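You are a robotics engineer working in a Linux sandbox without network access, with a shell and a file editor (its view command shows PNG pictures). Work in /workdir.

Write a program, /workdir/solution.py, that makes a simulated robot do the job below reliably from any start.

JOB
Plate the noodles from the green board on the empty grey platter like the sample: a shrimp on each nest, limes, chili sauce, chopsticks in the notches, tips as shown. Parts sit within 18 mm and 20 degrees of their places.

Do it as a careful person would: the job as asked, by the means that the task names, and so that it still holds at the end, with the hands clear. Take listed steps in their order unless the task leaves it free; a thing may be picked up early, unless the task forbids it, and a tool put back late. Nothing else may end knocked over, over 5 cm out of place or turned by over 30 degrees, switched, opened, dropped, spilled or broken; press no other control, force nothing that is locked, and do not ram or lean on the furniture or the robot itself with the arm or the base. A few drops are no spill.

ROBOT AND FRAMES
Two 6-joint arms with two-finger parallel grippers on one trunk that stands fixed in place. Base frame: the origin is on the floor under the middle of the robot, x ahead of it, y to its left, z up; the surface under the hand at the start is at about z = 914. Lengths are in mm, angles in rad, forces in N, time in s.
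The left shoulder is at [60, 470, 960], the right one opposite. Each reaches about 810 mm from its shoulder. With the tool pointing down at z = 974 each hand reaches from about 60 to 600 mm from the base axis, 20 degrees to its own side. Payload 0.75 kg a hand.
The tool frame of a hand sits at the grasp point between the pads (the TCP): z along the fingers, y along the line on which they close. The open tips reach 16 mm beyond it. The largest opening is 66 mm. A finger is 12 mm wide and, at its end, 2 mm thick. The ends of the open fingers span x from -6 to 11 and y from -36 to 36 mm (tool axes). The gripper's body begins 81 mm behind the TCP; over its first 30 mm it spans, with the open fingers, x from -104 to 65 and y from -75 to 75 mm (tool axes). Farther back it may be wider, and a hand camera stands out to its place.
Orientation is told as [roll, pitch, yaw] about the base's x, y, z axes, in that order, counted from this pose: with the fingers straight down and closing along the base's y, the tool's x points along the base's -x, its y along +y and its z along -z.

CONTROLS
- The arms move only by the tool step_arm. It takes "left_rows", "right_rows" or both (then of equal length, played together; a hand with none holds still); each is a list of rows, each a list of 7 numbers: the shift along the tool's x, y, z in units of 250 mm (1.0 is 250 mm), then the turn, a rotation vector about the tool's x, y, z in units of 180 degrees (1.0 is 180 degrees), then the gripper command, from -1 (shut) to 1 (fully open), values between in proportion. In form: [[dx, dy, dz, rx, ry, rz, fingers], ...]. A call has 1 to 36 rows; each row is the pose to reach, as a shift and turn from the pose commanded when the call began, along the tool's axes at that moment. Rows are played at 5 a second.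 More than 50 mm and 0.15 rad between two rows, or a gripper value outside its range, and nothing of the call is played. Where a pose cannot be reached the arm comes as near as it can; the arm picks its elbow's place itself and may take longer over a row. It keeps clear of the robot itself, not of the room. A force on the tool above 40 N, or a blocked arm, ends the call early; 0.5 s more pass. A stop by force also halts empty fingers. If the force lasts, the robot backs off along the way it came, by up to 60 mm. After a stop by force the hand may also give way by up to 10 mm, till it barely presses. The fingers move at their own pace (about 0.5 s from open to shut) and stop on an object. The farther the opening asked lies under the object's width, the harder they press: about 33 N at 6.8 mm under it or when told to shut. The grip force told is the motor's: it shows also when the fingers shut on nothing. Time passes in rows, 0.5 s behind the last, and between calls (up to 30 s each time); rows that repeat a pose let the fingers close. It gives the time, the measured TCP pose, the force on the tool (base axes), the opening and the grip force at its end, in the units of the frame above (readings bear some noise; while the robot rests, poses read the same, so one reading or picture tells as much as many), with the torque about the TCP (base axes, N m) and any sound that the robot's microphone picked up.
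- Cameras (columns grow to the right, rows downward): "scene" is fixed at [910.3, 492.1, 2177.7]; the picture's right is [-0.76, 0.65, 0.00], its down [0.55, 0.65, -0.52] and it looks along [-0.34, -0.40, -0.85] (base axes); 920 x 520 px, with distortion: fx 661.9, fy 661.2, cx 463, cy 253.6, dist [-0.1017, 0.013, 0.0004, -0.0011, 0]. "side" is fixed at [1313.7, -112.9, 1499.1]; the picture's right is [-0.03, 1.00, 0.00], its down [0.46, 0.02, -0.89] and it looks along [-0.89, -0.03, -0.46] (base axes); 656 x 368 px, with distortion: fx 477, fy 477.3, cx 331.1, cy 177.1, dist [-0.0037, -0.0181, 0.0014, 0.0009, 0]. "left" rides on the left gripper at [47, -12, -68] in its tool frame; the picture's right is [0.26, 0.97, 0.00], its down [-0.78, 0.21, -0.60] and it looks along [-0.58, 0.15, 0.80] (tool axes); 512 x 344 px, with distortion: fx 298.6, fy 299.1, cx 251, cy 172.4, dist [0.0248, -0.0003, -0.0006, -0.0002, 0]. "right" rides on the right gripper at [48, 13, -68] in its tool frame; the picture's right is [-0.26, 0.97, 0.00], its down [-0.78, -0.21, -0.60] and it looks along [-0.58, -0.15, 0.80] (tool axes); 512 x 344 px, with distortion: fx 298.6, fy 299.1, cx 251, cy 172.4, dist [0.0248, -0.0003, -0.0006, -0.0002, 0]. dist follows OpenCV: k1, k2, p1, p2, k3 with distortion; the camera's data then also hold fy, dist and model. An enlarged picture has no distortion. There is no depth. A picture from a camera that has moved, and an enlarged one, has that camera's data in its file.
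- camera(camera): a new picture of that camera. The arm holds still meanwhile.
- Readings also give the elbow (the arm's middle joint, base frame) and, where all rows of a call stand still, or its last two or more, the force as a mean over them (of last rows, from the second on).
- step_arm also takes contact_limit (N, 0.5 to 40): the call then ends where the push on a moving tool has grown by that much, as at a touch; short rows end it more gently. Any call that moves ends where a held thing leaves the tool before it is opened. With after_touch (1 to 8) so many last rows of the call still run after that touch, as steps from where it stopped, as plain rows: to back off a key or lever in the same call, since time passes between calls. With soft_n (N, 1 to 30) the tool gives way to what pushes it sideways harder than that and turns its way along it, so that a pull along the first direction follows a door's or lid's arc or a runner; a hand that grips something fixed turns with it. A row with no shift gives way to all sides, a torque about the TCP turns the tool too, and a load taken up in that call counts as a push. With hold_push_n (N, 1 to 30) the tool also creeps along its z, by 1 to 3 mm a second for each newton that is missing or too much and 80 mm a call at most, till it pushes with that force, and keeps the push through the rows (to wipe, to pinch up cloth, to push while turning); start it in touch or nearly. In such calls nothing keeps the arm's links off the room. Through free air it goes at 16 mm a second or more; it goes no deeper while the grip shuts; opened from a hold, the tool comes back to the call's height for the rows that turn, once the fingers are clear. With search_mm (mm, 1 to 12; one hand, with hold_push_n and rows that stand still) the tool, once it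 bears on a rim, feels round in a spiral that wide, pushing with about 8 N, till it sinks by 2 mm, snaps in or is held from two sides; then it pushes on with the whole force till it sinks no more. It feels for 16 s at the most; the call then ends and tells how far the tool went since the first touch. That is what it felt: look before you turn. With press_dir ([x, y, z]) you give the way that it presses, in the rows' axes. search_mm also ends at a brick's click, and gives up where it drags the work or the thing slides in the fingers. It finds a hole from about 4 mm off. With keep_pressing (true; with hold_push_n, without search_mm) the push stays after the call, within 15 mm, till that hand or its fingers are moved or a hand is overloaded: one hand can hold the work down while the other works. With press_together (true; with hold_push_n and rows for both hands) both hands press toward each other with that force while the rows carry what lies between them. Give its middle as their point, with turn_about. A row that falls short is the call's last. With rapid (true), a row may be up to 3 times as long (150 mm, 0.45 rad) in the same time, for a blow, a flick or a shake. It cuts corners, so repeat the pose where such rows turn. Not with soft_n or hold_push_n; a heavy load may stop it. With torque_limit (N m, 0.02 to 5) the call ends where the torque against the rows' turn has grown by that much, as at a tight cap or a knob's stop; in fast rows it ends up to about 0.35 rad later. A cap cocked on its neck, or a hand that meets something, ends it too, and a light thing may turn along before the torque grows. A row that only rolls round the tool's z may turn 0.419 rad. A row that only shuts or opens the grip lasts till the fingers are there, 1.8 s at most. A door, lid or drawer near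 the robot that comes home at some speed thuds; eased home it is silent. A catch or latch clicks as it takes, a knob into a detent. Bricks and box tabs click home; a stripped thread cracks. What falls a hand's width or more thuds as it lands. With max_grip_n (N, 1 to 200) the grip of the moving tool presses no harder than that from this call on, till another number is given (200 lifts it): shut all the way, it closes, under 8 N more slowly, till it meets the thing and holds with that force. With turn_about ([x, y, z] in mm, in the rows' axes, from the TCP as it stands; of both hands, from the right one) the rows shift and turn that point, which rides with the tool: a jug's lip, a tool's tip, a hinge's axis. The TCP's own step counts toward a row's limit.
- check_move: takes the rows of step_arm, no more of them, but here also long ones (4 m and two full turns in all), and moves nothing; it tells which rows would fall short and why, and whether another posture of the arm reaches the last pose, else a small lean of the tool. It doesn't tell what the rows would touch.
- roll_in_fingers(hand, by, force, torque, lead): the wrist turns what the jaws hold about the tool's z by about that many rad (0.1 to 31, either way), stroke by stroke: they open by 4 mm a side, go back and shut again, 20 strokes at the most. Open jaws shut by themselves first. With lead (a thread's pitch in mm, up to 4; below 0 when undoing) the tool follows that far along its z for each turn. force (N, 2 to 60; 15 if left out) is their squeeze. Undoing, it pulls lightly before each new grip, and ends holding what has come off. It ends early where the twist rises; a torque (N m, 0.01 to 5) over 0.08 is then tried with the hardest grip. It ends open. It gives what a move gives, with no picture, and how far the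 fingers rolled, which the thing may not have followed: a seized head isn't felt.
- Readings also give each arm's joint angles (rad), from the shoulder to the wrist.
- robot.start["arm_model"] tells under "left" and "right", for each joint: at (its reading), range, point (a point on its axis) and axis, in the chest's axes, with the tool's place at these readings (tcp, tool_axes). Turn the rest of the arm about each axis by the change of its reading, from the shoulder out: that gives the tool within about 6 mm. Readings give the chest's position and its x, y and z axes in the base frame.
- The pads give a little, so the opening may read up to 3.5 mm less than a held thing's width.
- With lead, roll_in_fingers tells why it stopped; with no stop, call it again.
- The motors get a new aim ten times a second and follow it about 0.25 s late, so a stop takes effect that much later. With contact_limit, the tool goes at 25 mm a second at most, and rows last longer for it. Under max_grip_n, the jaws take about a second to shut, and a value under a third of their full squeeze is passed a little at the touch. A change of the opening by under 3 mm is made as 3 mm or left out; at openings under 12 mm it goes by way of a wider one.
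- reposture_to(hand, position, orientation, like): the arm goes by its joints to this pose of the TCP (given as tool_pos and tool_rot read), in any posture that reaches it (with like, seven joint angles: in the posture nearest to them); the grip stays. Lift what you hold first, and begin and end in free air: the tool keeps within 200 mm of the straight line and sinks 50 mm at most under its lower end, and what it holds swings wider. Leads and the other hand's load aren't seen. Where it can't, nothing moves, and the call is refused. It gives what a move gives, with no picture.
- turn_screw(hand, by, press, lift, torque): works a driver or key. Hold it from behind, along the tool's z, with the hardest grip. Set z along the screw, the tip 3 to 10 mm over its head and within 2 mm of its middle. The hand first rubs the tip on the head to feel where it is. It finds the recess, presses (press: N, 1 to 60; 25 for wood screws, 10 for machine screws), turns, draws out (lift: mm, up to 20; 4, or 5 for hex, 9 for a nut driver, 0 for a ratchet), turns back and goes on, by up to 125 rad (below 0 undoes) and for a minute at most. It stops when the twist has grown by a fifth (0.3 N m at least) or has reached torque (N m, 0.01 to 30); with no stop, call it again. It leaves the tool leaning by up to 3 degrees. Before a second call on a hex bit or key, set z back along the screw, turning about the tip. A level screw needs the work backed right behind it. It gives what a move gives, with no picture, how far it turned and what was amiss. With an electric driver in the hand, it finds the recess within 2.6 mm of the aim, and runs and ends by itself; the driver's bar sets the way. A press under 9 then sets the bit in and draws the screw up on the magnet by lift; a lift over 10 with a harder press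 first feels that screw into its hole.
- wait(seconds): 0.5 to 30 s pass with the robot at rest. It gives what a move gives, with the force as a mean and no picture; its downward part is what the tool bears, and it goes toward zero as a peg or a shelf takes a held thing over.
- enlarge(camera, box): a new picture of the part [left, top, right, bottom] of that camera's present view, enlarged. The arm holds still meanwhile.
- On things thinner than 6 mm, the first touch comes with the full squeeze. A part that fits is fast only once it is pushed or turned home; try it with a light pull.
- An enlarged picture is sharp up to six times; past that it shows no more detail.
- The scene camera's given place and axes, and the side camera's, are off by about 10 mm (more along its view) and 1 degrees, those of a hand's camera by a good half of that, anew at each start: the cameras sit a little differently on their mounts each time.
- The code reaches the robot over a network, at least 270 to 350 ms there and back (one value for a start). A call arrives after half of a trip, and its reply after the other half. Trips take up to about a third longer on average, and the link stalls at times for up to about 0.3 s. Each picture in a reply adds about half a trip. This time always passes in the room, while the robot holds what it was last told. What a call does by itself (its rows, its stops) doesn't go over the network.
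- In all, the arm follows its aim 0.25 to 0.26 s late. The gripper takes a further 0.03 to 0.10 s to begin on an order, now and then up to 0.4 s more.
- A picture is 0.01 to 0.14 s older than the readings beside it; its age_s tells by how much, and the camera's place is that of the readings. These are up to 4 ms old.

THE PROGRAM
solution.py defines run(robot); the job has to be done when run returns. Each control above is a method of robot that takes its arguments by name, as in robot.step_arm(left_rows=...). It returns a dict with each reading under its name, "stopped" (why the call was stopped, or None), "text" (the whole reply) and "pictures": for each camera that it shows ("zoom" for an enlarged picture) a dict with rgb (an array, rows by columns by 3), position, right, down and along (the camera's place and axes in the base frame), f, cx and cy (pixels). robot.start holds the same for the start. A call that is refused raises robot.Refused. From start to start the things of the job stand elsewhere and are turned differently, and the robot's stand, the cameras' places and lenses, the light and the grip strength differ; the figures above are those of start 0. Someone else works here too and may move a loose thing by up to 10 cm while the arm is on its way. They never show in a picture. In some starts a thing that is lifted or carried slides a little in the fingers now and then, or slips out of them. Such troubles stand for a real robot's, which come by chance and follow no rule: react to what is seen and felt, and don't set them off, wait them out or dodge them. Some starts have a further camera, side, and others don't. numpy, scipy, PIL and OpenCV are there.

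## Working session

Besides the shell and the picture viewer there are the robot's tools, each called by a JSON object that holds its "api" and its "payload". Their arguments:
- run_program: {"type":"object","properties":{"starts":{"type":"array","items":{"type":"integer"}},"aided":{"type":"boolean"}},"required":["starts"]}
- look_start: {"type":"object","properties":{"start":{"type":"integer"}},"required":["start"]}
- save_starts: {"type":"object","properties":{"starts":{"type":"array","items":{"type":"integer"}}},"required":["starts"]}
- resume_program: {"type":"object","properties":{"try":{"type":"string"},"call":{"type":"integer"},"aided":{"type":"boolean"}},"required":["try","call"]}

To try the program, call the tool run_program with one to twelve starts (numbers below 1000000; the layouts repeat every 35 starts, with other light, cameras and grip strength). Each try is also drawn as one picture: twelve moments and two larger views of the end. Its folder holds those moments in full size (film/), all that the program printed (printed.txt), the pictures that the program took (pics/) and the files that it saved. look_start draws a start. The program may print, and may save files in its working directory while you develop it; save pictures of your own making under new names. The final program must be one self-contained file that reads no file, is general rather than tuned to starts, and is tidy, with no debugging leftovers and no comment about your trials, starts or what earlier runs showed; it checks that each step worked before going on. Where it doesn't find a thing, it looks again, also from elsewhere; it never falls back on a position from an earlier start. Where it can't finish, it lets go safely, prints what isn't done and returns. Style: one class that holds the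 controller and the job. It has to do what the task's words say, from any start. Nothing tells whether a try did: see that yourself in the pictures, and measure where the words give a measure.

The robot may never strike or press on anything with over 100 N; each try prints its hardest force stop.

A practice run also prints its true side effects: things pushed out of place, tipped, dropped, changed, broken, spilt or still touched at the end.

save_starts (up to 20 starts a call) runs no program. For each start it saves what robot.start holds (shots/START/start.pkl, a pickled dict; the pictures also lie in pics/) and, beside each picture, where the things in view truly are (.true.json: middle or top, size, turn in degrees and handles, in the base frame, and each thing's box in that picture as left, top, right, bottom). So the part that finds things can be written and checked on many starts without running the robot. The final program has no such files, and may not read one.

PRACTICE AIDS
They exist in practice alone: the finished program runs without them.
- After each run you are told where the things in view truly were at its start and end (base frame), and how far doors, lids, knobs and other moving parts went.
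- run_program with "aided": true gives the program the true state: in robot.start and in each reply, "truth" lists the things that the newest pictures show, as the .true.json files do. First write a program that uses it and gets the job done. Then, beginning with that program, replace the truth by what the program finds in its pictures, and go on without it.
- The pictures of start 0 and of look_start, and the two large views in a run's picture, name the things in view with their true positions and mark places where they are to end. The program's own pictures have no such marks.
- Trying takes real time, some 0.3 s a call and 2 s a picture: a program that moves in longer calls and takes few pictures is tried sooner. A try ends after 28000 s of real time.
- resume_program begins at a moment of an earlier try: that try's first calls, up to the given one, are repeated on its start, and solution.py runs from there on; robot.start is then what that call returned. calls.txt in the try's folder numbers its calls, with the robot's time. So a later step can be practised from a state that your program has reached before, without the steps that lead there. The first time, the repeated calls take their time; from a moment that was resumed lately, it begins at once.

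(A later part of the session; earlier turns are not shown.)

```bash
cd /workdir; cat src/c_plan.py; cat src/d_move.py
```

```text
    # -------------------------------------------------------------------------------------- planning

    def obstacles(self, things):
        """Height maps of the trays and these things: with a tight margin, with an easy one, and for travel."""
        return Record(**{name: with_things(self.wider_ground[margin], things, margin) + np.float32(FLOOR_GAP)
                         for name, margin in (('tight', 2), ('easy', 6), ('far', 14))})

    def strain(self, hand, tools, openings, widths, obstacles):
        """The cost of tool poses: infinite out of reach or in collision, else low where upright and roomy."""
        joints = self.joints_for(hand, tools)
        possible = ((joints > JOINT_RANGE[0]) & (joints < JOINT_RANGE[1])).all(-1) & (lean(tools) > np.pi - 1)
        costs, tools, joints = np.full(possible.shape, np.inf), tools[possible], joints[possible]
        if len(tools):
            openings, widths = (np.broadcast_to(values, possible.shape)[possible] for values in (openings, widths))
            fingers = np.concatenate([fingers_at(tools, openings), fingers_at(tools, widths, FINGER_POINTS[:6])], 1)
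            tight, easy, body, far = ((points[..., 2] - height_at(heights, points)).min(-1) for points, heights in (
                (fingers, obstacles.tight), (fingers, obstacles.easy),
                (transform(tools, BODY_POINTS), obstacles.easy), (transform(tools, BODY_POINTS), obstacles.far)))
            cost = ((np.pi - lean(tools)) / 0.6) ** 2 + 4 * np.maximum(0.8 - joints[:, 2], 0) + (joints[:, 5] / 5) ** 2
            costs[possible] = np.where((tight > 0) & (body > 5), cost + (easy < 0) + (far < 15), np.inf)
        return costs

    def holds(self, hand, kind, placed, turns, obstacles, which=slice(None)):
        """For a part at these poses, each grip's cost and tool pose, with the best of the turns."""
        grips = GRIPS[kind]
        tools = (placed[..., None, :, :] @ turns.poses)[..., None, :, :] @ grips.tools[which]
        costs = self.strain(hand, tools, grips.openings[which], grips.widths[which], obstacles) + turns.costs[:, None]
        return costs.min(-2), np.take_along_axis(tools, costs.argmin(-2)[..., None, :, None, None], -4)[..., 0, :, :, :]

    def pick_costs(self, hand, thing):
        others = self.obstacles([other for other in self.things if other is not thing])
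        costs, tools = self.holds(hand, thing.kind, thing.pose, ANY_TURN if KINDS[thing.kind].round else NO_TURN, others)
        for failed in self.failed_grips:
            costs = costs + np.exp(-((difference(failed, tools) / np.repeat((25, 0.25), 3)) ** 2).sum(-1))
        return costs + GRIPS[thing.kind].costs, tools

    def put_costs(self, hand, kind, goal, things):
        return self.holds(hand, kind, goal, LEEWAY[kind], self.obstacles(things))[0]

    def free_spots(self, kind, others):
        """Poses between the arms at which a part can be set down for a while, and their costs."""
        shape, spots = KINDS[kind].shape, grid(np.arange(300, 561, 15), np.arange(-210, 211, 15), (0,))
        distance = np.max([np.linalg.norm((spots - shoulder(hand))[:, :2], axis=1) for hand in SIDE], 0)
        angles = np.radians([0] if KINDS[kind].round else range(0, 360, 20))
        poses, base = pose(about(Z, angles), spots[:, None]), shape.points[shape.normals[:, 2] < -0.5]
        feet = transform(poses, base[::len(base) // 30])
        level = height_at(self.wider_ground[6], feet).max(-1)
        borne = (height_at(-grown(-self.ground, 6), feet) == level[..., None]).mean(-1)
        free = height_at(with_things(np.zeros_like(self.ground), others, 20), feet).max(-1) == 0
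        poses[..., 2, 3] = level - shape.skin[:, 2].min()
        costs = 4 * (1 - borne) + 0.6 * (level == COUNTER) + np.maximum(310 - feet[..., 0].min(-1), 0) / 30
        costs = np.where(free & (borne > 0.75) & (feet[..., 0] > 262).all(-1), costs, np.inf)
        order, chosen = np.argsort(costs.min(1) + distance / 40), []
        for k in order[np.isfinite(costs.min(1)[order])]:
            if len(chosen) < 16 and all(np.linalg.norm(spots[k] - spots[other]) > 25 for other in chosen):
                chosen.append(k)
        usable = np.isfinite(costs[chosen])
        return poses[chosen][usable], costs[chosen][usable]

    def by_spots(self, hand, kind, costs, spots, obstacles):
        """For each spot, the least cost of a move between it and the pose that these grip costs are for."""
        costs = np.where(GRIPS[kind].clears_floor, costs, np.inf)
        order = np.argsort(costs)
        firsts = np.sort(np.unique(GRIPS[kind].families[order], return_index=True)[1])
        which = order[firsts][np.isfinite(costs[order[firsts]])][:30]
        if not len(which) or not len(spots):
            return np.full(len(spots), np.inf)
        turns = ANY_TURN if KINDS[kind].round else NO_TURN
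        return (self.holds(hand, kind, spots, turns, obstacles, which)[0] + costs[which]).min(-1)

    def route(self, thing, goal):
        """The best next move toward a goal: straight there, or to a free spot from which another grip gets there."""
        kind, others = thing.kind, [other for other in self.things if other is not thing]
        picks = {hand: self.pick_costs(hand, thing)[0] for hand in SIDE}
        puts = {hand: self.put_costs(hand, kind, goal, others) for hand in SIDE}
        moves = [Record(cost=(picks[hand] + puts[hand]).min(), hand=hand, goal=goal) for hand in SIDE]
        if min(move.cost for move in moves) > RELAY_COST:
            obstacles = self.obstacles(others)
            spots, costs = self.free_spots(kind, others)
            costs = costs + np.min([self.by_spots(hand, kind, puts[hand] + GRIPS[kind].costs, spots, obstacles)
                                    for hand in SIDE], 0)
            for hand in SIDE if len(spots) else ():
                total = costs + self.by_spots(hand, kind, picks[hand], spots, obstacles)
                moves.append(Record(cost=total.min() + RELAY_COST, hand=hand, goal=spots[total.argmin()]))
        move = min(moves, key=lambda move: move.cost)
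        move.thing, move.final = thing, move.goal is goal
        return move

    def choose_grip(self, move, near=None):
        """The best grip for a move, if possible close to a tool pose that was chosen before."""
        thing = move.thing
        costs, tools = self.pick_costs(move.hand, thing)
        costs = costs + self.put_costs(move.hand, thing.kind, move.goal, [t for t in self.things if t is not thing])
        if near is not None:
            costs = costs + np.minimum(2 * np.linalg.norm(difference(near, tools)[:, 3:], axis=1), 1)
        k, grips = costs.argmin(), GRIPS[thing.kind]
        return Record(tool=tools[k], width=grips.widths[k], opening=grips.openings[k]) if np.isfinite(costs[k]) else None

    def places(self):
        """The sample's places on the empty platter, each with the thing that fills it, if any."""
        places = []
        for kind, x, y, degrees in SAMPLE:
            place = Record(kind=kind, pose=self.tray('platter') @ pose(about(Z, np.radians(degrees)), (x, y, 0)), ready=True)
            if kind == 'shrimp':
                nest = next(other.thing for other in places if np.linalg.norm((other.pose - place.pose)[:2, 3]) < 5)
                place.ready = nest is not None
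                place.pose[:2, 3] = nest.pose[:2, 3] if nest else place.pose[:2, 3]
            place.pose = lowered(KINDS[kind].shape, place.pose, self.support(kind) if place.ready else self.ground + 30)
            place.thing = next((thing for thing in self.things if self.fills(thing, place)), None)
            places.append(place)
        return places

    @staticmethod
    def fills(thing, place):
        if thing.kind != place.kind or not place.ready:
            return False
        offset = inverse(place.pose) @ thing.pose
        if thing.kind == 'stick':
            ends = transform(offset, np.outer((-1, 1), 82 * Y))
            return np.abs(ends[:, 0]).max() < 4 and offset[1, 1] > 0 and abs(offset[1, 3]) < 11
        turned = 0 if KINDS[thing.kind].round else abs(heading(offset))
        return np.linalg.norm(offset[:3, 3]) < 11 and turned < np.radians(14) and lean(offset) < 0.3

    def ease(self, place, things):
        return min((self.put_costs(hand, place.kind, place.pose, things) + GRIPS[place.kind].costs).min() for hand in SIDE)

    def next_move(self, places):
        """Follow the task's order, but put off a place whose part would be badly in the way of a later one."""
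        done = [place.thing for place in places if place.thing]
        empty = [place for place in places if not place.thing]
        costs = [self.ease(place, done) for place in empty]
        kinds = list(dict.fromkeys(place.kind for place in empty))
        queue = [place for _, place in sorted(zip(costs, empty), key=lambda pair: (kinds.index(pair[1].kind), -pair[0]))]
        for strict in (True, False):
            for place in queue:
                added = [place] + [other for other in empty if not other.ready and
                                   np.linalg.norm((other.pose - place.pose)[:2, 3]) < 5]
                if not place.ready or strict and any(
                        self.ease(other, done + added) > cost + 2.5 for other, cost in zip(empty, costs)
                        if 5 < np.linalg.norm((other.pose - place.pose)[:2, 3]) < 170):
                    continue
                loose = [thing for thing in self.things if thing.kind == place.kind and not any(thing is t for t in done)]
                moves = [self.route(thing, place.pose) for thing in loose if self.is_free(place, thing)]
                move = min(moves, key=lambda move: move.cost, default=None)
                if move and np.isfinite(move.cost):
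                    return move
        return None

    def is_free(self, place, thing):
        """Whether nothing but this thing lies on a place."""
        points = transform(place.pose, KINDS[place.kind].shape.skin)
        heights = with_things(np.zeros_like(self.ground), [other for other in self.things if other is not thing])
        return (height_at(heights, points) < points[:, 2] + 4).all()

    # -------------------------------------------------------------------------------------- moving

    def within_reach(self, hand, tools):
        """The poses, drawn toward the shoulder as far as the arm's length and the wrist's bend ask."""
        for _ in range(15):
            wrist = wrist_of(hand, tools) - self.state[SLOT[hand, 'base']]
            too_far = np.linalg.norm(wrist[..., :2], axis=-1) - np.sqrt(STRETCH ** 2 - wrist[..., 2] ** 2)
            too_bent = self.joints_for(hand, tools)[..., 4] - (JOINT_STOPS[1, 4] - 0.04)
            pull = np.where(too_far > 0.1, too_far, np.maximum(110 * too_bent, 0))
            if pull.max() < 0.1:
                break
            tools = shifted(tools, -pull[..., None] * unit(wrist * (1, 1, 0)))
        return tools

    def play(self, hand, aims, **limits):
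        """Command these joint angles, one in each row. Gives whether all were played."""
        for first in range(0, len(aims), 36):
            steps = difference(tool_of(hand, self.aim[hand]), tool_of(hand, np.array(aims[first:first + 36])))
            rows = np.c_[steps / np.repeat((250, np.pi), 3), np.full(len(steps), self.grip[hand])]
            try:
                self.readings = self.robot.step_arm(**{hand + '_rows': rows.tolist()}, **limits)
            except self.robot.Refused:
                return False
            self.aim[hand] = aims[first + len(steps) - 1]
            if self.readings['stopped'] or 'out of reach' in self.readings['text']:
                self.aim[hand], self.aim_spread[hand] = joints_of(hand, self.read_tool(hand)), AIM_SPREAD
                return False
        return True

    def move(self, hand, waypoints, pace, touching=False):
        """Lead the tool on straight lines through true poses, at a pace in mm a row. Gives whether it was not stopped.

        Each joint's aim is set ahead by its sag and its friction. What is left of an error corrects the next
        aims, unless the move is meant to end in a touch.
        """
        path, aims = [], [self.aim[hand]]
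        for start, end in zip([self.tool(hand), *waypoints], waypoints):
            step = difference(start, end)
            count = int(max(np.linalg.norm(step[:3]) / pace, np.linalg.norm(step[3:]) / min(pace / 200, 0.13))) + 1
            path.extend(start @ twist(np.outer(np.arange(1, count + 1) / count, step)))
        joints = before = joints_of(hand, self.read_tool(hand))
        lead = self.aim[hand] + slack(hand, joints)[0] - joints
        way = np.unwrap([joints, *self.joints_for(hand, self.within_reach(hand, np.array(path)))], axis=0)
        for wanted in way[1:].clip(*JOINT_STOPS):
            sag, band = slack(hand, wanted)
            moving = np.abs(wanted - joints) > 4e-4
            lead = np.where(moving, np.sign(wanted - joints) * band, np.clip(lead, -band, band))
            joints = np.where(moving, wanted, joints)
            aims.extend(in_rows(hand, aims[-1], joints - sag + lead))
        if not self.play(hand, aims[1:]):
            return False
        if not touching:
            self.learn_aim(hand, joints_of(hand, self.read_tool(hand)) - joints, joints != before)
        return True

    def learn_aim(self, hand, error, driven):
        """Rows count from a commanded pose that is not told. Estimate it from the joints' errors (a Kalman step)."""
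        def corrected(step):
            return joints_of(hand, MIDDLE @ twist(step) @ inverse(MIDDLE) @ tool_of(hand, self.aim[hand]))
        slopes = (corrected(1e-5 * np.eye(6)) - corrected(np.zeros(6))).T / 1e-5
        spread, noise = self.aim_spread[hand] + AIM_DRIFT, np.diag(np.where(driven, 1, 25) * JOINT_SCATTER ** 2)
        total = slopes @ spread @ slopes.T + noise
        total += noise * max(error @ np.linalg.solve(total, error) / 12 - 1, 0)
        gain = spread @ slopes.T @ np.linalg.inv(total)
        self.aim[hand], self.aim_spread[hand] = corrected(gain @ error), spread - gain @ slopes @ spread

    def miss(self, hand, target):
        """How far the tool is from a target."""
        return np.linalg.norm(self.tool(hand)[:3, 3] - self.within_reach(hand, target)[:3, 3])

    def settle(self, hand, target, pace):
        """Go to the target and correct what is left of an error. Gives whether the tool got there."""
        for attempt in range(3):
            if not self.move(hand, [target], pace) or self.miss(hand, target) > 8:
                return False
            if self.miss(hand, target) < 1.5:
                break
        return self.miss(hand, target) < 3.5

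    def upward_push(self, hand):
        """The push from below on the tool as the shoulder feels it: of all joints, it shows the least friction."""
        arm = (self.tool(hand)[:3, 3] - shoulder(hand)) / 1000
        moment = np.cross(arm, self.readings[hand + '_contact_force']) + self.readings[hand + '_ft_torque']
        return np.cross(Z, moment) @ arm / (arm[:2] @ arm[:2])

    def touch_down(self, hand, target):
        """Go on a little past the target, until the floor is felt. Gives whether the tool was not stopped."""
        for depth in (1.5, 3, 4.5, 6):
            if not self.move(hand, [shifted(target, -depth * Z)], 3, touching=True):
                return False
            if self.upward_push(hand) > 3.5:
                break
        return True

    def set_fingers(self, hand, opening, **limits):
        self.grip[hand] = 2 * opening / OPEN - 1
        self.play(hand, [self.aim[hand]] * 2, **limits)
        return self.readings[hand + '_gripper_width']

    def headroom(self, hand, tools, heights):
        """How far the hand and its load are above the height map at these poses."""
        opening = max(self.readings[hand + '_gripper_width'], (self.grip[hand] + 1) * OPEN / 2)
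        points = [fingers_at(tools, opening), transform(tools, BODY_POINTS)]
        if self.held:
            points.append(transform(tools @ self.held.in_hand, KINDS[self.held.kind].shape.skin))
        points = np.concatenate(points, -2)
        return (points[..., 2] - height_at(heights, points)).min(-1)

    def travel(self, hand, target, pace=36):
        """Rise as far as things on the way ask, swing over by the joints with the load level, and come down.

        Gives whether the tool got there.
        """
        heights = self.obstacles(self.things).far
        for attempt in range(3):
            start = self.tool(hand)
            ends = joints_of(hand, np.array([start, self.within_reach(hand, target)]))
            swing = np.linalg.norm(target[:3, 3] - start[:3, 3]) / pace + np.abs(ends[1] - ends[0]).max() / 0.2
            arc = tool_of(hand, np.linspace(*ends, int(swing) + 2))
            for _ in range(3 if self.held else 0):
                ups = (arc @ self.held.in_hand)[:, :3, 2]
                arc[:, :3, :3] = turn(np.cross(ups, unit(np.linspace(ups[0], ups[-1], len(arc))))) @ arc[:, :3, :3]
            for _ in range(2):
                arc = self.within_reach(hand, arc)
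                needed = arc[:, 2, 3] + np.maximum(12 - self.headroom(hand, arc, heights), 0)
                arc[:, 2, 3] = (needed - 0.4 * np.linalg.norm(arc[:, None, :2, 3] - arc[:, :2, 3], axis=-1)).max(1)
            easy_start = shifted(start, min(8, arc[0, 2, 3] - start[2, 3]) * Z)
            easy_end = shifted(target, min(10, arc[-1, 2, 3] - target[2, 3]) * Z)
            if self.move(hand, [easy_start, *arc, easy_end, target], pace) and self.miss(hand, target) < 7:
                return True
            if self.held and not self.still_holds(hand):
                break
        return False

    def still_holds(self, hand):
        """Whether the fingers are still as far apart as the held part keeps them."""
        return self.set_fingers(hand, 0) > 0.6 * self.held.width

    def park(self, hand):
        """Take an empty hand out of the scene camera's view and out of the other arm's way."""
        target = pose(about(Z, -0.9 * SIDE[hand]) @ DOWN, (250, -700 * SIDE[hand], 1140))
        if self.miss(hand, target) > 40:
            self.travel(hand, target, 42)
```

```bash
cd /workdir; cat src/e_job.py; cat dev/harness.py; cat dev/replay.py; cat dev/ed.py; cat dev/mk.sh; cat dev/sum.py
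```

```text
    # -------------------------------------------------------------------------------------- looking

    def zoom_on(self, name, margin):
        """An enlarged view of a tray, the things nearest to it and a margin."""
        corners = transform(self.tray(name), grid(*np.outer(TRAY_SIZE[name], (-0.5, 0.5)), (20,)))
        points = np.vstack([corners, *(thing.pose[:3, 3] for thing in self.things if self.nearest_tray(thing) == name)])
        return self.picture('scene', (points[:, None] + margin * np.array([X, -X, Y, -Y])).reshape(-1, 3))

    def view_pose(self, hand, spot, roll, tilt):
        """A pose from which the hand's camera sees a spot on the counter."""
        bearing = np.arctan2(*(spot[:2] - shoulder(hand)[:2])[::-1])
        axes = about(Z, bearing) @ about(Y, -tilt) @ DOWN @ about(Z, roll)
        sight = axes @ unit(np.array([-0.4, 0, 1]))
        return self.within_reach(hand, pose(axes, np.append(spot[:2], COUNTER) + 150 * sight / sight[2]))

    def calibrate(self):
        """Find the trays, and fit the cameras and the arms to their outlines in views from all sides."""
        self.grip = dict.fromkeys(SIDE, 1.0)
        for hand in SIDE:
            self.park(hand)
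            if not any(self.fit_fingers(self.picture(hand), (14, 10, 8, 6, 4, 2, 1, 0.7)) for attempt in range(3)):
                return False
        whole = self.picture('scene')
        if not all(self.find_tray(whole, name) for name in TRAYS):
            return False
        views = [self.zoom_on(name, 70) for name in TRAYS]
        for hand, name in (('left', 'board'), ('right', 'platter')):
            for roll, tilt, along in ((-2.3, 0.5, 90), (-1.4, 0, -90), (-0.5, 0.3, 60), (0.4, 0, -60), (1.3, 0.5, 90),
                                      (2.2, 0.1, -90), (0.8, 0.6, None)):
                spot = (transform(self.tray(name), along * X[None])[0] if along else
                        (self.tray('board')[:3, 3] + self.tray('platter')[:3, 3]) / 2)
                self.travel(hand, self.view_pose(hand, spot, roll * SIDE[hand], tilt), 42)
                views.append(self.picture(hand))
            self.park(hand)
        wrong = self.fit_trays(views, (25, 25, 20, 15, 12, 10, 8, 6, 5, 4, 3, 3, 2, 2, 1.5))
        self.spread *= 6
        self.orient_board(views[1])
        self.weigh_notches(views[0])
        return len(wrong) < 6 and not any(sight.view.name == 'scene' for sight in wrong)

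    def missing(self):
        known = [thing.kind for thing in self.things + [self.held] * bool(self.held)]
        return [name for name, kind in KINDS.items() if known.count(name) < kind.count]

    def survey(self):
        """Bring all knowledge up to date from the scene camera, with both arms out of its way."""
        for hand in SIDE:
            self.park(hand)
        for margin in (50, 140):
            for name in TRAYS:
                for moved in self.observe(self.zoom_on(name, margin)):
                    self.find_tray(self.picture('scene'), moved)
                    self.fit_trays([self.zoom_on(moved, 70)], (15, 12, 10, 8, 6, 5, 4, 3, 2, 1.5))
                    self.observe(self.zoom_on(moved, margin))
            if not self.missing():
                return

    def search(self):
        """Look round the trays from close by, until all parts are known."""
        for hand, name in (('left', 'board'), ('right', 'platter')):
            for x, y in ((-1, -1), (0, -1), (1, -1), (1, 1), (0, 1), (-1, 1)):
                if self.missing():
                    spot = transform(self.tray(name), np.array([[150 * x, 0.4 * TRAY_SIZE[name][1] * y, 0]]))[0]
                    self.travel(hand, self.view_pose(hand, spot, self.rng.uniform(-1, 1), 0.3))
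                    self.look(hand)
            self.park(hand)

    def look(self, hand, focus=None):
        """Learn from the hand's camera. Gives the names of the trays that are not where they were."""
        view = self.picture(hand)
        if self.held:
            self.check_held(view)
        return self.observe(view, focus)

    def check_held(self, view):
        """Measure how the part sits between the fingers."""
        thing, tool = self.held, view.pose @ inverse(self.eye(view.name, self.state))
        expected, back = tool @ thing.in_hand, inverse(view.pose)
        evidence = evidence_for(view, thing.kind, view.hidden)
        area = agreement(view, thing.kind, evidence, back @ expected)[1] * (1 - NEUTRAL)

        def judge(poses):
            change = difference(thing.in_hand, inverse(tool) @ poses)
            doubt = 0.006 * np.linalg.norm(change * (1, 1, 1, 20, 20, 20), axis=-1)
            return poses, agreement(view, thing.kind, evidence, back @ poses)[0] / area - doubt
        play = KINDS[thing.kind].play + (0, 0, 5, 0, 0, 0)
        thing.pose = climb(judge, expected[None], 0.6 * play, 10, self.rng)[0]
        self.polish(view, thing, view.hidden)
        thing.match = self.quality(view, thing, view.hidden)[1]
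        thing.in_hand = inverse(tool) @ thing.pose

    # -------------------------------------------------------------------------------------- the job

    def approach(self, move):
        """Bring the hand over a thing and look at it from there, until the grip is settled. Gives that grip, or None."""
        hand, thing, grip = move.hand, move.thing, self.choose_grip(move)
        for attempt in range(4):
            before, self.grip[hand] = grip, 2 * grip.opening / OPEN - 1
            if not self.travel(hand, grip.tool @ pose(position=-48 * Z)):
                self.failed_grips.append(grip.tool)
                return None
            self.look(hand, thing)
            grip = self.choose_grip(move, before.tool) if any(other is thing for other in self.things) else None
            if grip is None:
                break
            change = difference(before.tool, grip.tool)
            if np.linalg.norm(change[:3]) < 8 and np.linalg.norm(change[3:]) < 0.25:
                return grip
        self.failed_grips.append(before.tool)
        return None

    def pick(self, move):
        """Take a thing and try the grip with a short lift. Gives whether it is in the hand."""
        hand, thing, grip = move.hand, move.thing, self.approach(move)
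        if grip is None:
            return False
        self.grip[hand] = 2 * grip.opening / OPEN - 1
        tips = fingers_at(grip.tool, grip.opening)
        touch = thing.kind == 'lime' and (tips[:, 2] - height_at(self.ground, tips)).min() < FLOOR_GAP + 1
        if (self.move(hand, [grip.tool @ pose(position=-36 * Z)], 8) and self.settle(hand, shifted(grip.tool, 2 * touch * Z), 6)
                and (not touch or self.touch_down(hand, grip.tool))):
            thing.width, start = self.set_fingers(hand, 0, max_grip_n=GRIP_FORCE[thing.kind]), self.tool(hand)
            if abs(thing.width + 1 - grip.width) < 0.1 * grip.width + 3:
                self.move(hand, [shifted(start, 9 * Z)], 3)
                if self.set_fingers(hand, 0) > thing.width - 1.5:
                    self.things = [other for other in self.things if other is not thing]
                    self.held, thing.origin, thing.in_hand = thing, start, inverse(start) @ thing.pose
                    return True
                if self.readings[hand + '_gripper_width'] > 0.6 * thing.width:
                    self.move(hand, [shifted(start, 2 * Z)], 3, touching=True)
        self.failed_grips.append(grip.tool)
        self.let_go(hand, grip.opening)
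        return False

    def let_go(self, hand, opening):
        """Open the fingers and draw them back along their length."""
        self.held = None
        self.set_fingers(hand, opening)
        self.move(hand, [self.tool(hand) @ pose(position=-back * Z) for back in (12, 50)], 10)

    def put_pose(self, hand, goal):
        """The best tool pose that sets the held part down on a goal, or None."""
        thing, width = self.held, self.readings[hand + '_gripper_width']
        turns, drops = LEEWAY[thing.kind], np.array([0, 1, 2, 3.5, 5])
        tools = shifted((goal @ turns.poses @ inverse(thing.in_hand))[:, None], np.outer(drops, Z))
        costs = self.strain(hand, tools, min(width + 11, OPEN), width, self.obstacles(self.things))
        costs = costs + turns.costs[:, None] + 0.7 * drops
        return tools.reshape(-1, 4, 4)[costs.argmin()] if np.isfinite(costs).any() else None

    def carry(self, hand, goal):
        """Bring the held part over a goal and check there how it sits in the fingers. Gives the tool's last pose, or None."""
        tool = self.put_pose(hand, goal)
        for attempt in range(4):
            if tool is None or not self.travel(hand, shifted(tool, 14 * Z), 24):
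                break
            trays = {name: self.tray(name) for name in TRAYS}
            name = self.nearest_tray(Record(pose=goal))
            if name in self.look(hand):
                break
            goal = self.tray(name) @ inverse(trays[name]) @ goal
            before, tool = tool, self.put_pose(hand, goal)
            if tool is not None and np.linalg.norm(difference(before, tool) * (1, 1, 1, 40, 40, 40)) < 14:
                return tool
        return None

    def put(self, move):
        """Set the held part down on its goal or, where that fails, back where it was."""
        hand, thing = move.hand, self.held
        tool = self.carry(hand, move.goal)
        if tool is None and self.still_holds(hand):
            self.failed_grips.append(thing.origin)
            tool = shifted(thing.origin, Z)
            self.travel(hand, shifted(tool, 14 * Z), 24)
        if tool is not None and self.settle(hand, shifted(tool, 6 * Z), 6):
            self.move(hand, [shifted(tool, -Z)], 3, touching=True)
        if self.readings[hand + '_gripper_width'] > 0.6 * thing.width:
            thing.pose = self.tool(hand) @ thing.in_hand
            self.seat(thing)
            self.things.append(thing)
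        self.let_go(hand, min(thing.width + 11, OPEN))
        self.look(hand, thing)

    def work(self):
        """Gives the places that are still empty at the end."""
        if not any(self.calibrate() for attempt in range(2)):
            return self.places()
        if self.notch_vote < 0:
            self.state[SLOT['platter']][2] += np.pi
            self.map_ground()
        searches = 0
        for attempt in range(45):
            self.survey()
            places = self.places()
            move = self.next_move(places)
            if move is None:
                if all(place.thing for place in places) or searches == 3:
                    break
                searches += 1
                self.search()
            elif self.pick(move):
                self.put(move)
        return [place for place in places if not place.thing]


def run(robot):
    empty = Plater(robot).work()
    print('Not done: ' + ', '.join(place.kind for place in empty) if empty else 'All parts are plated.')
"""development wrapper: logs everything, the controller itself never sees the truth"""
import pickle,time,traceback,sys
from sol import *
import sol,viz
np.set_printoptions(linewidth=220,suppress=True,precision=1)
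NAME={'noodle nest':'nest','jumbo shrimp':'shrimp','lime wedge':'lime','chili sauce dish':'dish','red chopstick':'stick'}
class Log:
    def __init__(s,robot,start=None):
        s.r=robot; s.start=start or robot.start; s.Refused=robot.Refused; s.n=0; s.truth=s.start.get('truth'); s.f=open('log.pkl','wb'); pickle.dump(('start',{},s.start),s.f); s.t0=time.time()
    def __getattr__(s,name):
        def f(**k):
            r=getattr(s.r,name)(**k); s.n+=1; q=dict(r); q['pictures']={}
            for c,p in r.get('pictures',{}).items():
                q['pictures'][c]=dict(p,rgb=cv2.imencode('.png',p['rgb'])[1]); s.truth=r.get('truth')
            pickle.dump((name,k,q),s.f); s.f.flush(); return r
        return f
OUT=None
def say(*a):
    global OUT
    OUT=OUT or open('dbg.txt','w'); print(*a,file=OUT,flush=True)
class Dbg(Plater):
    mv=None; sights=()
    def play(s,hand,aims,**k):
        s.mv=s.mv or open('moves.pkl','wb'); s.played=aims; return super().play(hand,aims,**k)
    def tag(s): return f"[{s.robot.n} {s.readings['t']:.0f}s]"
    def move(s,hand,w,pace,**k):
        q0=joints_of(hand,s.read_tool(hand)); a0=s.aim[hand]; s.played=[]; ok=super().move(hand,w,pace,**k); pickle.dump(dict(hand=hand,q0=q0,a0=a0,aims=np.array(s.played),a1=s.aim[hand],q1=joints_of(hand,s.read_tool(hand)),ok=ok,pace=pace,held=s.held and s.held.kind,n=s.robot.n),s.mv); s.mv.flush(); T=s.within_reach(hand,w[-1]); M=s.tool(hand)
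        say(s.tag(),'   move',hand[0],pace,'to',T[:3,3],'err',M[:3,3]-T[:3,3],f'{np.degrees(np.linalg.norm(difference(T,M)[3:])):.1f}',f'up {s.upward_push(hand):.1f}','w',s.readings[hand+'_gripper_width'],s.readings[hand+'_finger_force'],(s.readings['stopped'] or '')[:70],'SHORT'*('out of reach' in s.readings['text']),s.readings.get('sound') or s.readings.get('sounds') or ''); return ok
    def set_fingers(s,hand,o,**k):
        w=super().set_fingers(hand,o,**k); say(s.tag(),'   fingers',round(o,1),'->',w,s.readings[hand+'_finger_force'],(s.readings['stopped'] or '')[:60]); return w
    def cmp(s,t):
        T=[x for x in s.robot.truth or [] if NAME.get(x['name'])==t.kind]
        if not T: return ''
        G=s.gauge(); p=transform(G,t.pose[None,:3,3])[0]; x=min(T,key=lambda x:np.linalg.norm(p-x['centre']))
        return f"err {p-x['centre']} yaw {0 if KINDS[t.kind].round else np.degrees(wrapped(np.arctan2(t.pose[1,0],t.pose[0,0])+heading(G)-np.radians(x['yaw']))):.0f} tilt {np.degrees(lean(t.pose)):.0f}/{x['tilt']}"
    def gauge(s):
        s.tt=getattr(s,'tt',{})
        for x in (s.robot.start.get('truth') or [])*(not s.tt)+(s.robot.truth or []): s.tt[x['name']]=np.array(x['centre'],float)
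        try: A=np.array([s.tt['oblong platter'],s.tt['garnish board']])[:,:2]
        except KeyError: return np.eye(4)
        B=np.array([s.tray('platter')[:2,3],s.tray('board')[:2,3]]); a=np.arctan2(*(A[1]-A[0])[::-1])-np.arctan2(*(B[1]-B[0])[::-1]); R=about(Z,a)
        return pose(R,np.append(A.mean(0),0)-R@np.append(B.mean(0),0))
    def observe(s,view,*a,**k):
        old={id(t):(t,t.pose.copy()) for t in s.things}; w=super().observe(view,*a,**k); o=[]
        for t in s.things:
            if id(t) not in old: o.append(f'\n        NEW {t.kind} {t.pose[:3,3]} m{t.match:.2f} e{t.edge:.2f} {s.cmp(t)}')
            else:
                d=difference(old.pop(id(t))[1],t.pose); d[5]*=not KINDS[t.kind].round
                if np.linalg.norm(d[:3])>2.5 or np.linalg.norm(d[3:])>.15 or t is getattr(s,'focus',None) and view.name!='scene': o.append(f'\n        upd {t.kind} {t.pose[:3,3]} by {np.linalg.norm(d[:3]):.1f}/{np.degrees(np.linalg.norm(d[3:])):.0f} m{t.match:.2f} e{t.edge:.2f} {s.cmp(t)}')
        for t,p in old.values(): o.append(f'\n        LOST {t.kind} {p[:3,3]} m{t.match:.2f}')
        say(s.tag(),'  see',view.name,' '.join(f'{x.name[0]}{x.share*10:.0f}' for x in s.sights if x.share==x.share),'WRONG'*len(w),*o)
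        cv2.imwrite(f'v{s.robot.n:03d}.jpg',viz.draw(s,view),[1,85]); return w
    def check_held(s,view):
        old=s.held.in_hand; super().check_held(view); d=difference(old,s.held.in_hand); say(s.tag(),'  held',s.held.kind,'shift(tool)',s.held.in_hand[:3,3]-old[:3,3],'turn',np.degrees(old[:3,:3]@d[3:]),f'm{s.held.match:.2f} e{s.held.edge:.2f}',s.cmp(s.held))
    def calibrate(s):
        ok=super().calibrate(); G=s.gauge(); say(s.tag(),'calibrated',ok,'vote',round(s.notch_vote,1),' '.join(f'{x.name[0]}{x.share*10:.0f}' for x in s.sights if x.share==x.share),'gauge',G[:2,3],*[np.degrees(s.state[SLOT[h,'joints']]) for h in SIDE]); return ok
    def dump(s):
        D={k:v for k,v in s.__dict__.items() if k not in('robot','mv','sights','ground','wider_ground','focus')}
        D['things']=[Record(**{k:(None if k=='view' else v) for k,v in t.__dict__.items()}) for t in s.things]
        D['readings']={k:v for k,v in s.readings.items() if k!='pictures'}; D['n']=s.robot.n; D['truth']=s.robot.truth
        pickle.dump(D,open(f'st{s.robot.n:03d}.pkl','wb'))
    @classmethod
    def resumed(cls,robot,folder,n):
        import lg
        D=pickle.load(open(f'/workdir/runs/{folder}/st{n:03d}.pkl','rb')); start=pickle.load(open(f'/workdir/runs/{folder}/log.pkl','rb'))[2]
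        robot=Log(robot,start); robot.n=D.pop('n'); robot.truth=D.pop('truth'); s=cls(robot); s.__dict__.update(D); s.map_ground(); return s
    def next_move(s,places):
        s.dump(); t0=time.time(); m=super().next_move(places); say(s.tag(),'PLACES',''.join('x' if p.thing else '-' for p in places),'missing',s.missing(),f'real {time.time()-s.robot.t0:.0f}s')
        if m: s.focus=m.thing; say(s.tag(),'MOVE',m.thing.kind,m.hand,'final' if m.final else 'relay',f'cost {m.cost:.1f}',m.thing.pose[:3,3],f'lean {np.degrees(lean(m.thing.pose)):.0f}','->',m.goal[:3,3],s.cmp(m.thing))
        return m
    def choose_grip(s,m,near=None):
        g=super().choose_grip(m,near); say(s.tag(),'  grip',g and f'w{g.width} tilt {180-np.degrees(lean(g.tool)):.0f} at {g.tool[:3,3]}'); return g
    def pick(s,m):
        ok=super().pick(m)
        if not ok: say(s.tag(),'PICK FAILED')
        return ok
def run(robot,cls=Dbg):
    try:
        P=cls(Log(robot)); e=P.work(); print('empty:',[p.kind for p in e or []]); say('END',[p.kind for p in e or []])
    except Exception: say(traceback.format_exc()); print(traceback.format_exc()[-600:])
"""feeds logged replies to the program"""
from harness import *
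import lg
class Replay:
    class Refused(Exception): pass
    def __init__(s,folder):
        s.L=lg.stream(f'/workdir/runs/{folder}/log.pkl'); s.start=s.L[0][2]; s.n=0; s.truth=s.start.get('truth'); s.t0=time.time()
    def get(s,n):
        r=dict(s.L[n][2]); r['pictures']={c:dict(p,rgb=cv2.imdecode(p['rgb'],1)) for c,p in r['pictures'].items()}
        if r['pictures']: s.truth=r.get('truth')
        return r
    def __getattr__(s,name):
        def f(**k):
            s.n+=1; assert s.L[s.n][0]==name,(s.n,name,s.L[s.n][0]); return s.get(s.n)
        return f
def restored(folder,n,cls=Plater):
    R=Replay(folder); D=pickle.load(open(f'/workdir/runs/{folder}/st{n:03d}.pkl','rb')); R.n=D.pop('n'); R.truth=D.pop('truth'); s=cls(R); s.__dict__.update(D); s.map_ground(); return s
def view_at(s,n):
    R=s.robot; k=n
    while R.L[k][0] in('camera','enlarge'): k-=1
    s.readings=R.L[k][2]; R.n=n-1; name,a,_=R.L[n]
    return s.picture(a['camera'],None if name=='camera' else np.array([[400,0,914.],[500,100,914]]))
def sub(f,a,b):
    f='/workdir/src/'+f if '/' not in f else f
    s=open(f).read(); assert s.count(a)==1,(f,a,s.count(a)); open(f,'w').write(s.replace(a,b))
#!/bin/bash
cd /workdir/src; cat $(ls [a-z]_*.py) > ../dev/sol.py
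import sys,re,glob
for d in sorted(sum([glob.glob(f'/workdir/runs/{a}*') for a in sys.argv[1:]],[])):
    L=open(d+'/dbg.txt').read().split('\n'); o=[]; n=''
    last=''
    for l in L:
        m=re.match(r'\[(\d+) (\d+)s\]',l); n=m[1] if m else n
        if 'calibrated' in l: o.append('cal '+' '.join(l.split()[3:6]))
        if ' MOVE ' in l: w=l.split(); o.append(f"{n}:{w[3][:2]}{w[4][0].upper()}{'>'*(w[5]=='relay')}{float(w[7]):.0f}")
        if 'PICK FAILED' in l: o.append('FAIL')
        if 'LOST' in l: o.append('lost-'+l.split()[1][:2])
        if 'WRONG' in l: o.append('WRONG')
        if 'SHORT' in l: o.append('SHORT@'+n)
        if 'stopped' in l: o.append(('DROP@' if 'held' in l else 'STOP@')+n)
        if 'missing' in l and 'missing []' not in l: o.append('miss'+re.search(r'missing (\[.*\])',l)[1].replace("'",''))
        if 'PLACES' in l: last=l.split()[3]+' '+l.split()[1]+' real '+l.split()[-1]
        if 'Error' in l or l.startswith('END'): o.append(l[:150])
    print(d.split('/')[-1],' '.join(o),'|',last)
```

View /workdir/start0/pics/000_scene.png

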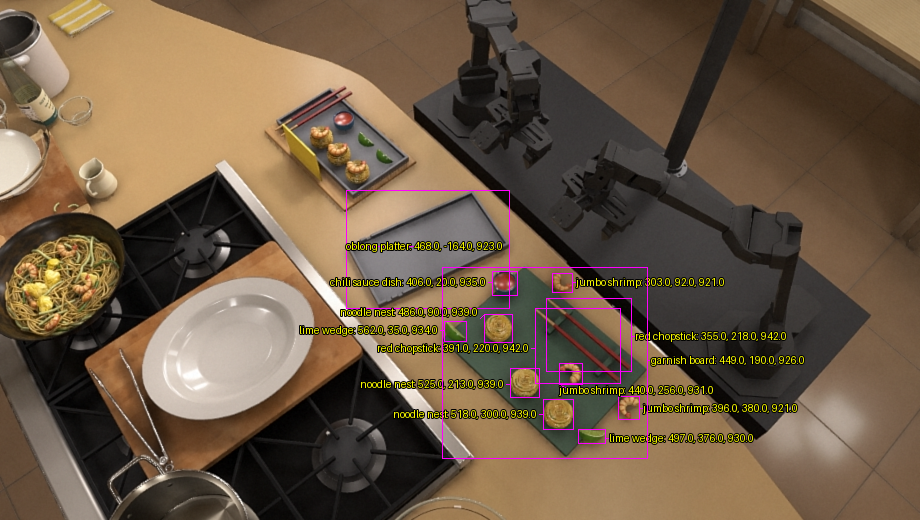

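```bash
cd /workdir/dev; cat z8.py; cat viz.py; cat lg.py; cat mont.py; python sum.py 020 | cut -c1-900
```

```text
from replay import *
import glob
ims=[]
for f in [f'020_start{k}' for k in(0,1,2,3,5,6,8,9,10,11,12,13)]+[f'021_start{k}' for k in(43,44,46,47,82,117,152,187)]:
  s=Plater(Replay(f)); o=f[9:].ljust(4)
  for n in (2,4):
    n=[i for i,x in enumerate(s.robot.L) if x[0]=='camera'][n//2-1]; v=view_at(s,n)
    v.hidden=v.frame; S=s.finger_sights(v); st,sp=fit_outlines(S,s.state,s.spread,(14,10,8,6,4,2,1,.7)); e=st[SLOT[v.name,'eye']]; o+=f' {v.name} {S[0].share:.2f} {S[1].share:.2f} {e[:3]} {np.degrees(e[3:])} sd{np.sqrt(np.diag(sp))[SLOT[v.name,"eye"]][:3]}'
    if f=='020_start1':
      im=s.robot.get(n)['pictures'][v.name]['rgb'][...,::-1].copy()
      for x in S:
        for p in project(v,transform(x.place(st),x.debug[0])): cv2.circle(im,tuple(p.astype(int)),1,(0,0,255),-1)
      ims.append(np.hstack([im,np.repeat((v.chance['robot']*255).astype(np.uint8)[...,None],3,2)]))
  print(o)
cv2.imwrite('/workdir/pics/a.png',np.vstack(ims))
from sol import *
def rgb(view):
    return np.clip(np.exp(np.dstack([2*view.colour[...,2]-view.colour[...,1],2*view.colour[...,2],2*view.colour[...,2]+view.colour[...,0]]))*[105,148,182],0,255).astype(np.uint8)
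def draw(P,view,extra=(),trays=True):
    im=rgb(view)
    for sh,T in [(KINDS[t.kind].shape,t.pose) for t in P.things+[P.held]*bool(P.held)+list(extra)]+[(TRAYS[n],P.tray(n)) for n in TRAYS if trays]:
        pl=inverse(view.pose)@T; X,n=outline(view,sh,pl,view.hidden,3)
        for u in project(view,transform(pl,X)): cv2.circle(im,tuple(np.round(u*8).astype(int)),5,(255,0,255),-1,cv2.LINE_AA,3)
    return im
import pickle,sys
import numpy as np
def stream(f):
    f=open(f,'rb'); o=[]
    while True:
        try: o.append(pickle.load(f))
        except (EOFError,pickle.UnpicklingError): return o
if __name__=='__main__':
    L=stream(sys.argv[1]+'/log.pkl')
    for n in map(int,sys.argv[2:]):
        name,k,r=L[n]; print(n,name,{a:(len(b) if isinstance(b,list) else b) for a,b in k.items()}); print(r['text'][:1500])
import cv2,sys,numpy as np
def mont(ims,cols,w=None,labels=None):
    ims=[cv2.imread(i) if isinstance(i,str) else i for i in ims]
    if w: ims=[cv2.resize(i,(w,int(i.shape[0]*w/i.shape[1])),interpolation=cv2.INTER_AREA) for i in ims]
    H=max(i.shape[0] for i in ims); W=max(i.shape[1] for i in ims)
    rows=(len(ims)+cols-1)//cols; o=np.zeros((rows*H,cols*W,3),np.uint8)
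    for k,i in enumerate(ims):
        y,x=k//cols*H,k%cols*W; o[y:y+i.shape[0],x:x+i.shape[1]]=i
        if labels: cv2.putText(o,str(labels[k]),(x+4,y+14),0,0.45,(0,255,0),1)
    return o
if __name__=='__main__':
    out,cols,w=sys.argv[1],int(sys.argv[2]),int(sys.argv[3]); fs=sys.argv[4:]
    cv2.imwrite(out,mont(fs,cols,w or None,[f.split('/')[-1][:-4] for f in fs]))
020_start0 cal True vote 2.9 41:neL>4 61:neR0 83:neL2 105:neL>4 124:neR0 144:shL>3 164:shR0 183:shR3 204:shL2 222:liL>3 FAIL 238:liL>4 263:liL>7 289:liR0 DROP@298 FAIL 304:liR1 DROP@313 FAIL 319:liR1 DROP@329 FAIL 335:liR3 DROP@348 FAIL 353:liL>8 FAIL 372:liR9 DROP@380 FAIL 386:liR10 FAIL 399:liL>10 lost-sh FAIL 417:diR0 437:stL>4 457:liR10 DROP@465 FAIL 471:stR1 WRONG 490:stL>4 510:stR1 END ['lime', 'lime'] | xxxxxx--xxx 1236s] real 1535s
020_start1 cal True vote 2.8 43:neL2 64:neL>3 82:neR0 FAIL 93:neR0 WRONG 118:neR1 FAIL 131:neR1 FAIL 146:neR0 FAIL 157:neR1 FAIL 168:neR1 WRONG FAIL 179:neR2 FAIL 190:neR2 FAIL 199:neR2 FAIL 209:neR2 FAIL 220:neR2 WRONG FAIL 231:neR2 FAIL 242:neR2 FAIL 258:neR3 FAIL 267:neL>3 284:neR1 FAIL 295:neR1 FAIL 306:neR1 WRONG FAIL 319:neR2 FAIL 331:neR2 FAIL 342:neR1 WRONG WRONG FAIL 353:neR2 FAIL 370:neR2 FAIL 387:neR2 FAIL 398:neR2 FAIL 411:neR2 432:neL>3 454:neR2 FAIL 465:neR3 FAIL 476:neR3 FAIL 487:neR2 FAIL 498:neR3 FAIL 509:neL>3 527:neR2 FAIL 538:neR3 FAIL 549:neL>3 567:neL>3 586:neL>3 605:neL>3 623:neL>3 640:neL>3 660:neL>3 END ['nest', 'shrimp', 'shrimp', 'shrimp', 'lime', 'lime', 'dish', 'stick', 'stick'] | -xx-------- 1674s] real 1870s
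020_start10 cal True vote 2.6 41:neL>3 60:neL4 78:neL2 98:shR2 119:shL2 141:shL2 160:shR0 179:shR0 197:shR0 215:shR0 234:liL>3 255:liR1 276:liL>5 297:shR0 317:shR0 334:liR0 358:shR0 378:shR0 396:shR0 416:shR0 434:shR0 452:diR1 472:shR0 489:shR0 508:shR0 526:stL>5 544:stR2 562:stL>5 581:stR2 END [] | xxxxxxxxxxx 1334s] real 1611s
020_start11 cal True vote 2.3 41:neL>3 lost-ne FAIL 46:neL>3 66:neR0 86:neL2 107:neL>3 125:neR0 142:shR1 162:shL>3 181:shR0 200:shL2 DROP@207 FAIL 213:shL2 DROP@221 FAIL 227:shL3 DROP@235 FAIL 241:shL>3 259:shR0 276:liR1 DROP@285 FAIL 290:liR2 DROP@301 DROP@302 FAIL 307:liR2 DROP@319 FAIL 324:liR2 FAIL 337:liR3 FAIL 354:liL>3 DROP@364 FAIL 369:liR3 FAIL 386:liR2 DROP@399 FAIL 405:liR3 DROP@415 FAIL 420:liL>3 DROP@431 FAIL 436:liL>3 DROP@446 FAIL 451:liL>4 472:liR1 DROP@485 FAIL 490:liR1 DROP@503 FAIL 509:liR1 DROP@520 FAIL 526:liR2 DROP@535 FAIL 541:liR2 FAIL 557:liR2 DROP@565 FAIL 571:liR2 DROP@579 FAIL 585:liR2 FAIL 602:liR2 DROP@611 DROP@612 FAIL 618:liR2 FAIL 633:liR4 DROP@643 DROP@644 FAIL 650:liL>6 672:liR2 DROP@681 FAIL 687:liR2 FAIL 699:liR3 DROP@711 FAIL 716:liL>3 737:liR2 DROP@748 FAIL 754:liR3 FAIL 772:liL>3 END ['lime', 'lime', 'dish', 'stick', 'stick'] | xxxxxx----- 1855s] r
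020_start12 cal True vote 2.9 43:neL1 WRONG 64:neL1 83:neL1 106:neL2 128:shL2 146:shL2 170:shL2 191:liL>3 209:liR0 DROP@219 DROP@220 FAIL 225:liR1 251:liL>3 272:liR0 293:diR2 315:stL6 336:stL6 END [] | xxxxxxxxxxx 884s] real 1133s
020_start13 cal '.join(f'{x.name[0]}{x.share*10:.0f}' for x AttributeError: 'Dbg' object has no attribute 'sights' | 
020_start2 cal True vote -3.2 41:neL2 60:neL>3 FAIL 71:neL>3 88:neR0 107:neL>3 127:neR0 152:shL>4 170:shR2 189:shL>3 lost-sh 207:shR0 227:shL>3 244:shR0 261:liL2 280:liL>6 301:liR0 DROP@310 FAIL 316:liR0 336:diR2 355:stL>4 372:stR1 lost-st miss[stick] 391:stL>4 miss[stick] 411:stR1 miss[stick] miss[stick] WRONG WRONG miss[stick] miss[stick] END ['stick'] | xxxxxxxxx-x 1372s] real 1697s
020_start3 cal True vote 2.5 43:neL0 lost-ne FAIL 48:neL1 67:neL0 86:neL>2 104:neR0 125:shL0 145:shL>3 165:shR0 185:shL>2 205:shR0 223:liL1 246:liL2 FAIL 265:liL5 293:liL6 FAIL 308:liL6 329:liL6 FAIL 341:liL7 363:liL4 393:diL2 413:stL>6 438:stR2 459:stR2 483:stR2 FAIL 495:stR2 FAIL 505:stR2 530:stR2 550:stL>6 573:stL>6 592:stR1 END [] | xxxxxxxxxxx 1494s] real 1745s
020_start5 cal True vote 2.6 41:neL>3 60:neR0 79:neL>3 99:neR0 DROP@107 115:neR0 136:neL>3 157:neR0 176:shL3 199:shR1 218:shL>3 236:shR0 257:shL>3 274:shR0 294:liR3 DROP@305 313:liR1 331:diR2 353:stL6 373:stL>5 391:stR2 END ['lime'] | xxxxxx-xxxx 954s] real 1259s
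020_start6 cal True vote -2.1 41:neL>6 58:neR3 78:neL>4 97:neR1 114:neL>3 137:neR0 157:shL>8 175:shR6 FAIL 186:shR6 FAIL lost-sh miss[shrimp] 199:shL>8 miss[shrimp] 218:shR6 FAIL lost-sh miss[shrimp] 231:shR6 miss[shrimp] 253:shL>6 miss[shrimp] 275:shR3 miss[shrimp] 295:liL>11 FAIL miss[shrimp] 313:liL>10 FAIL miss[shrimp] 332:liL>11 miss[shrimp] 353:liR6 miss[shrimp] 375:liL>6 DROP@382 FAIL miss[shrimp] 390:liL>7 FAIL miss[shrimp] 405:liL>8 DROP@416 FAIL miss[shrimp] 423:liL>8 FAIL miss[shrimp] 443:diR1 miss[shrimp] 469:stL3 miss[shrimp] 490:stL3 miss[shrimp] miss[shrimp] miss[shrimp] miss[shrimp] END ['shrimp', 'lime'] | xxx-xx-xxxx 1492s] real 1785s
020_start8 cal True vote 2.7 43:neL>3 63:neR0 82:neL>3 109:neL>3 126:neR0 147:neL>3 165:neR0 183:shR2 204:shL>3 223:shR0 241:shL>3 260:shR0 281:liR6 308:liL>7 332:liR0 DROP@342 FAIL 348:liR0 lost-li FAIL 353:liR0 DROP@362 FAIL 368:liR1 DROP@380 FAIL 386:liR1 DROP@395 FAIL 400:liR1 FAIL 417:liR1 DROP@425 FAIL 431:liR1 DROP@439 FAIL 445:liR1 DROP@456 FAIL 462:liR2 DROP@471 FAIL 477:liR2 FAIL 494:liR1 DROP@504 FAIL 510:liR2 DROP@518 FAIL 524:liR2 DROP@534 FAIL 540:liR2 DROP@553 FAIL 559:liR3 DROP@567 FAIL 574:liR2 DROP@584 FAIL 590:liR2 DROP@599 FAIL 605:liR3 FAIL 620:liR3 DROP@628 FAIL 634:liL>4 DROP@646 FAIL 651:liR4 FAIL 666:liR4 DROP@675 FAIL 681:liL>3 FAIL 698:liR4 FAIL 711:liL>4 FAIL 723:liL>3 FAIL 737:liR5 DROP@746 DROP@747 FAIL 752:liR4 FAIL 768:liR4 FAIL 782:liR7 FAIL END ['lime', 'lime', 'dish', 'stick', 'stick'] | xxxxxx----- 1963s] real 2086s
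020_start9 cal True vote 3.2 43:neL>4 lost-ne FAIL 51:neL>5 69:neR1 86:neL>4 104:neR0 122:neL>4 140:neR0 DROP@149 157:neR2 176:shL>4 197:shR2 DROP@207 215:shR2 232:shL>4 255:shR1 276:shL2 295:liL>3 FAIL 309:liL4 DROP@318 FAIL 324:liL>4 DROP@334 FAIL 340:liL4 DROP@348 DROP@349 FAIL 354:liL>4 DROP@366 FAIL 372:liL3 DROP@379 FAIL 385:liL2 FAIL 396:liL2 FAIL 408:liL3 429:liL>10 FAIL 434:liL>11 FAIL 439:diR3 458:liL>10 FAIL 470:liL>11 FAIL 475:liL>11 FAIL 480:stL>5 500:stR2 523:stL>4 543:stR1 560:liL>11 FAIL 565:liL>12 FAIL 574:liL>12 FAIL 581:liL>13 FAIL END ['lime'] | xxxxxx-xxxx 1462s] real 1748s
```

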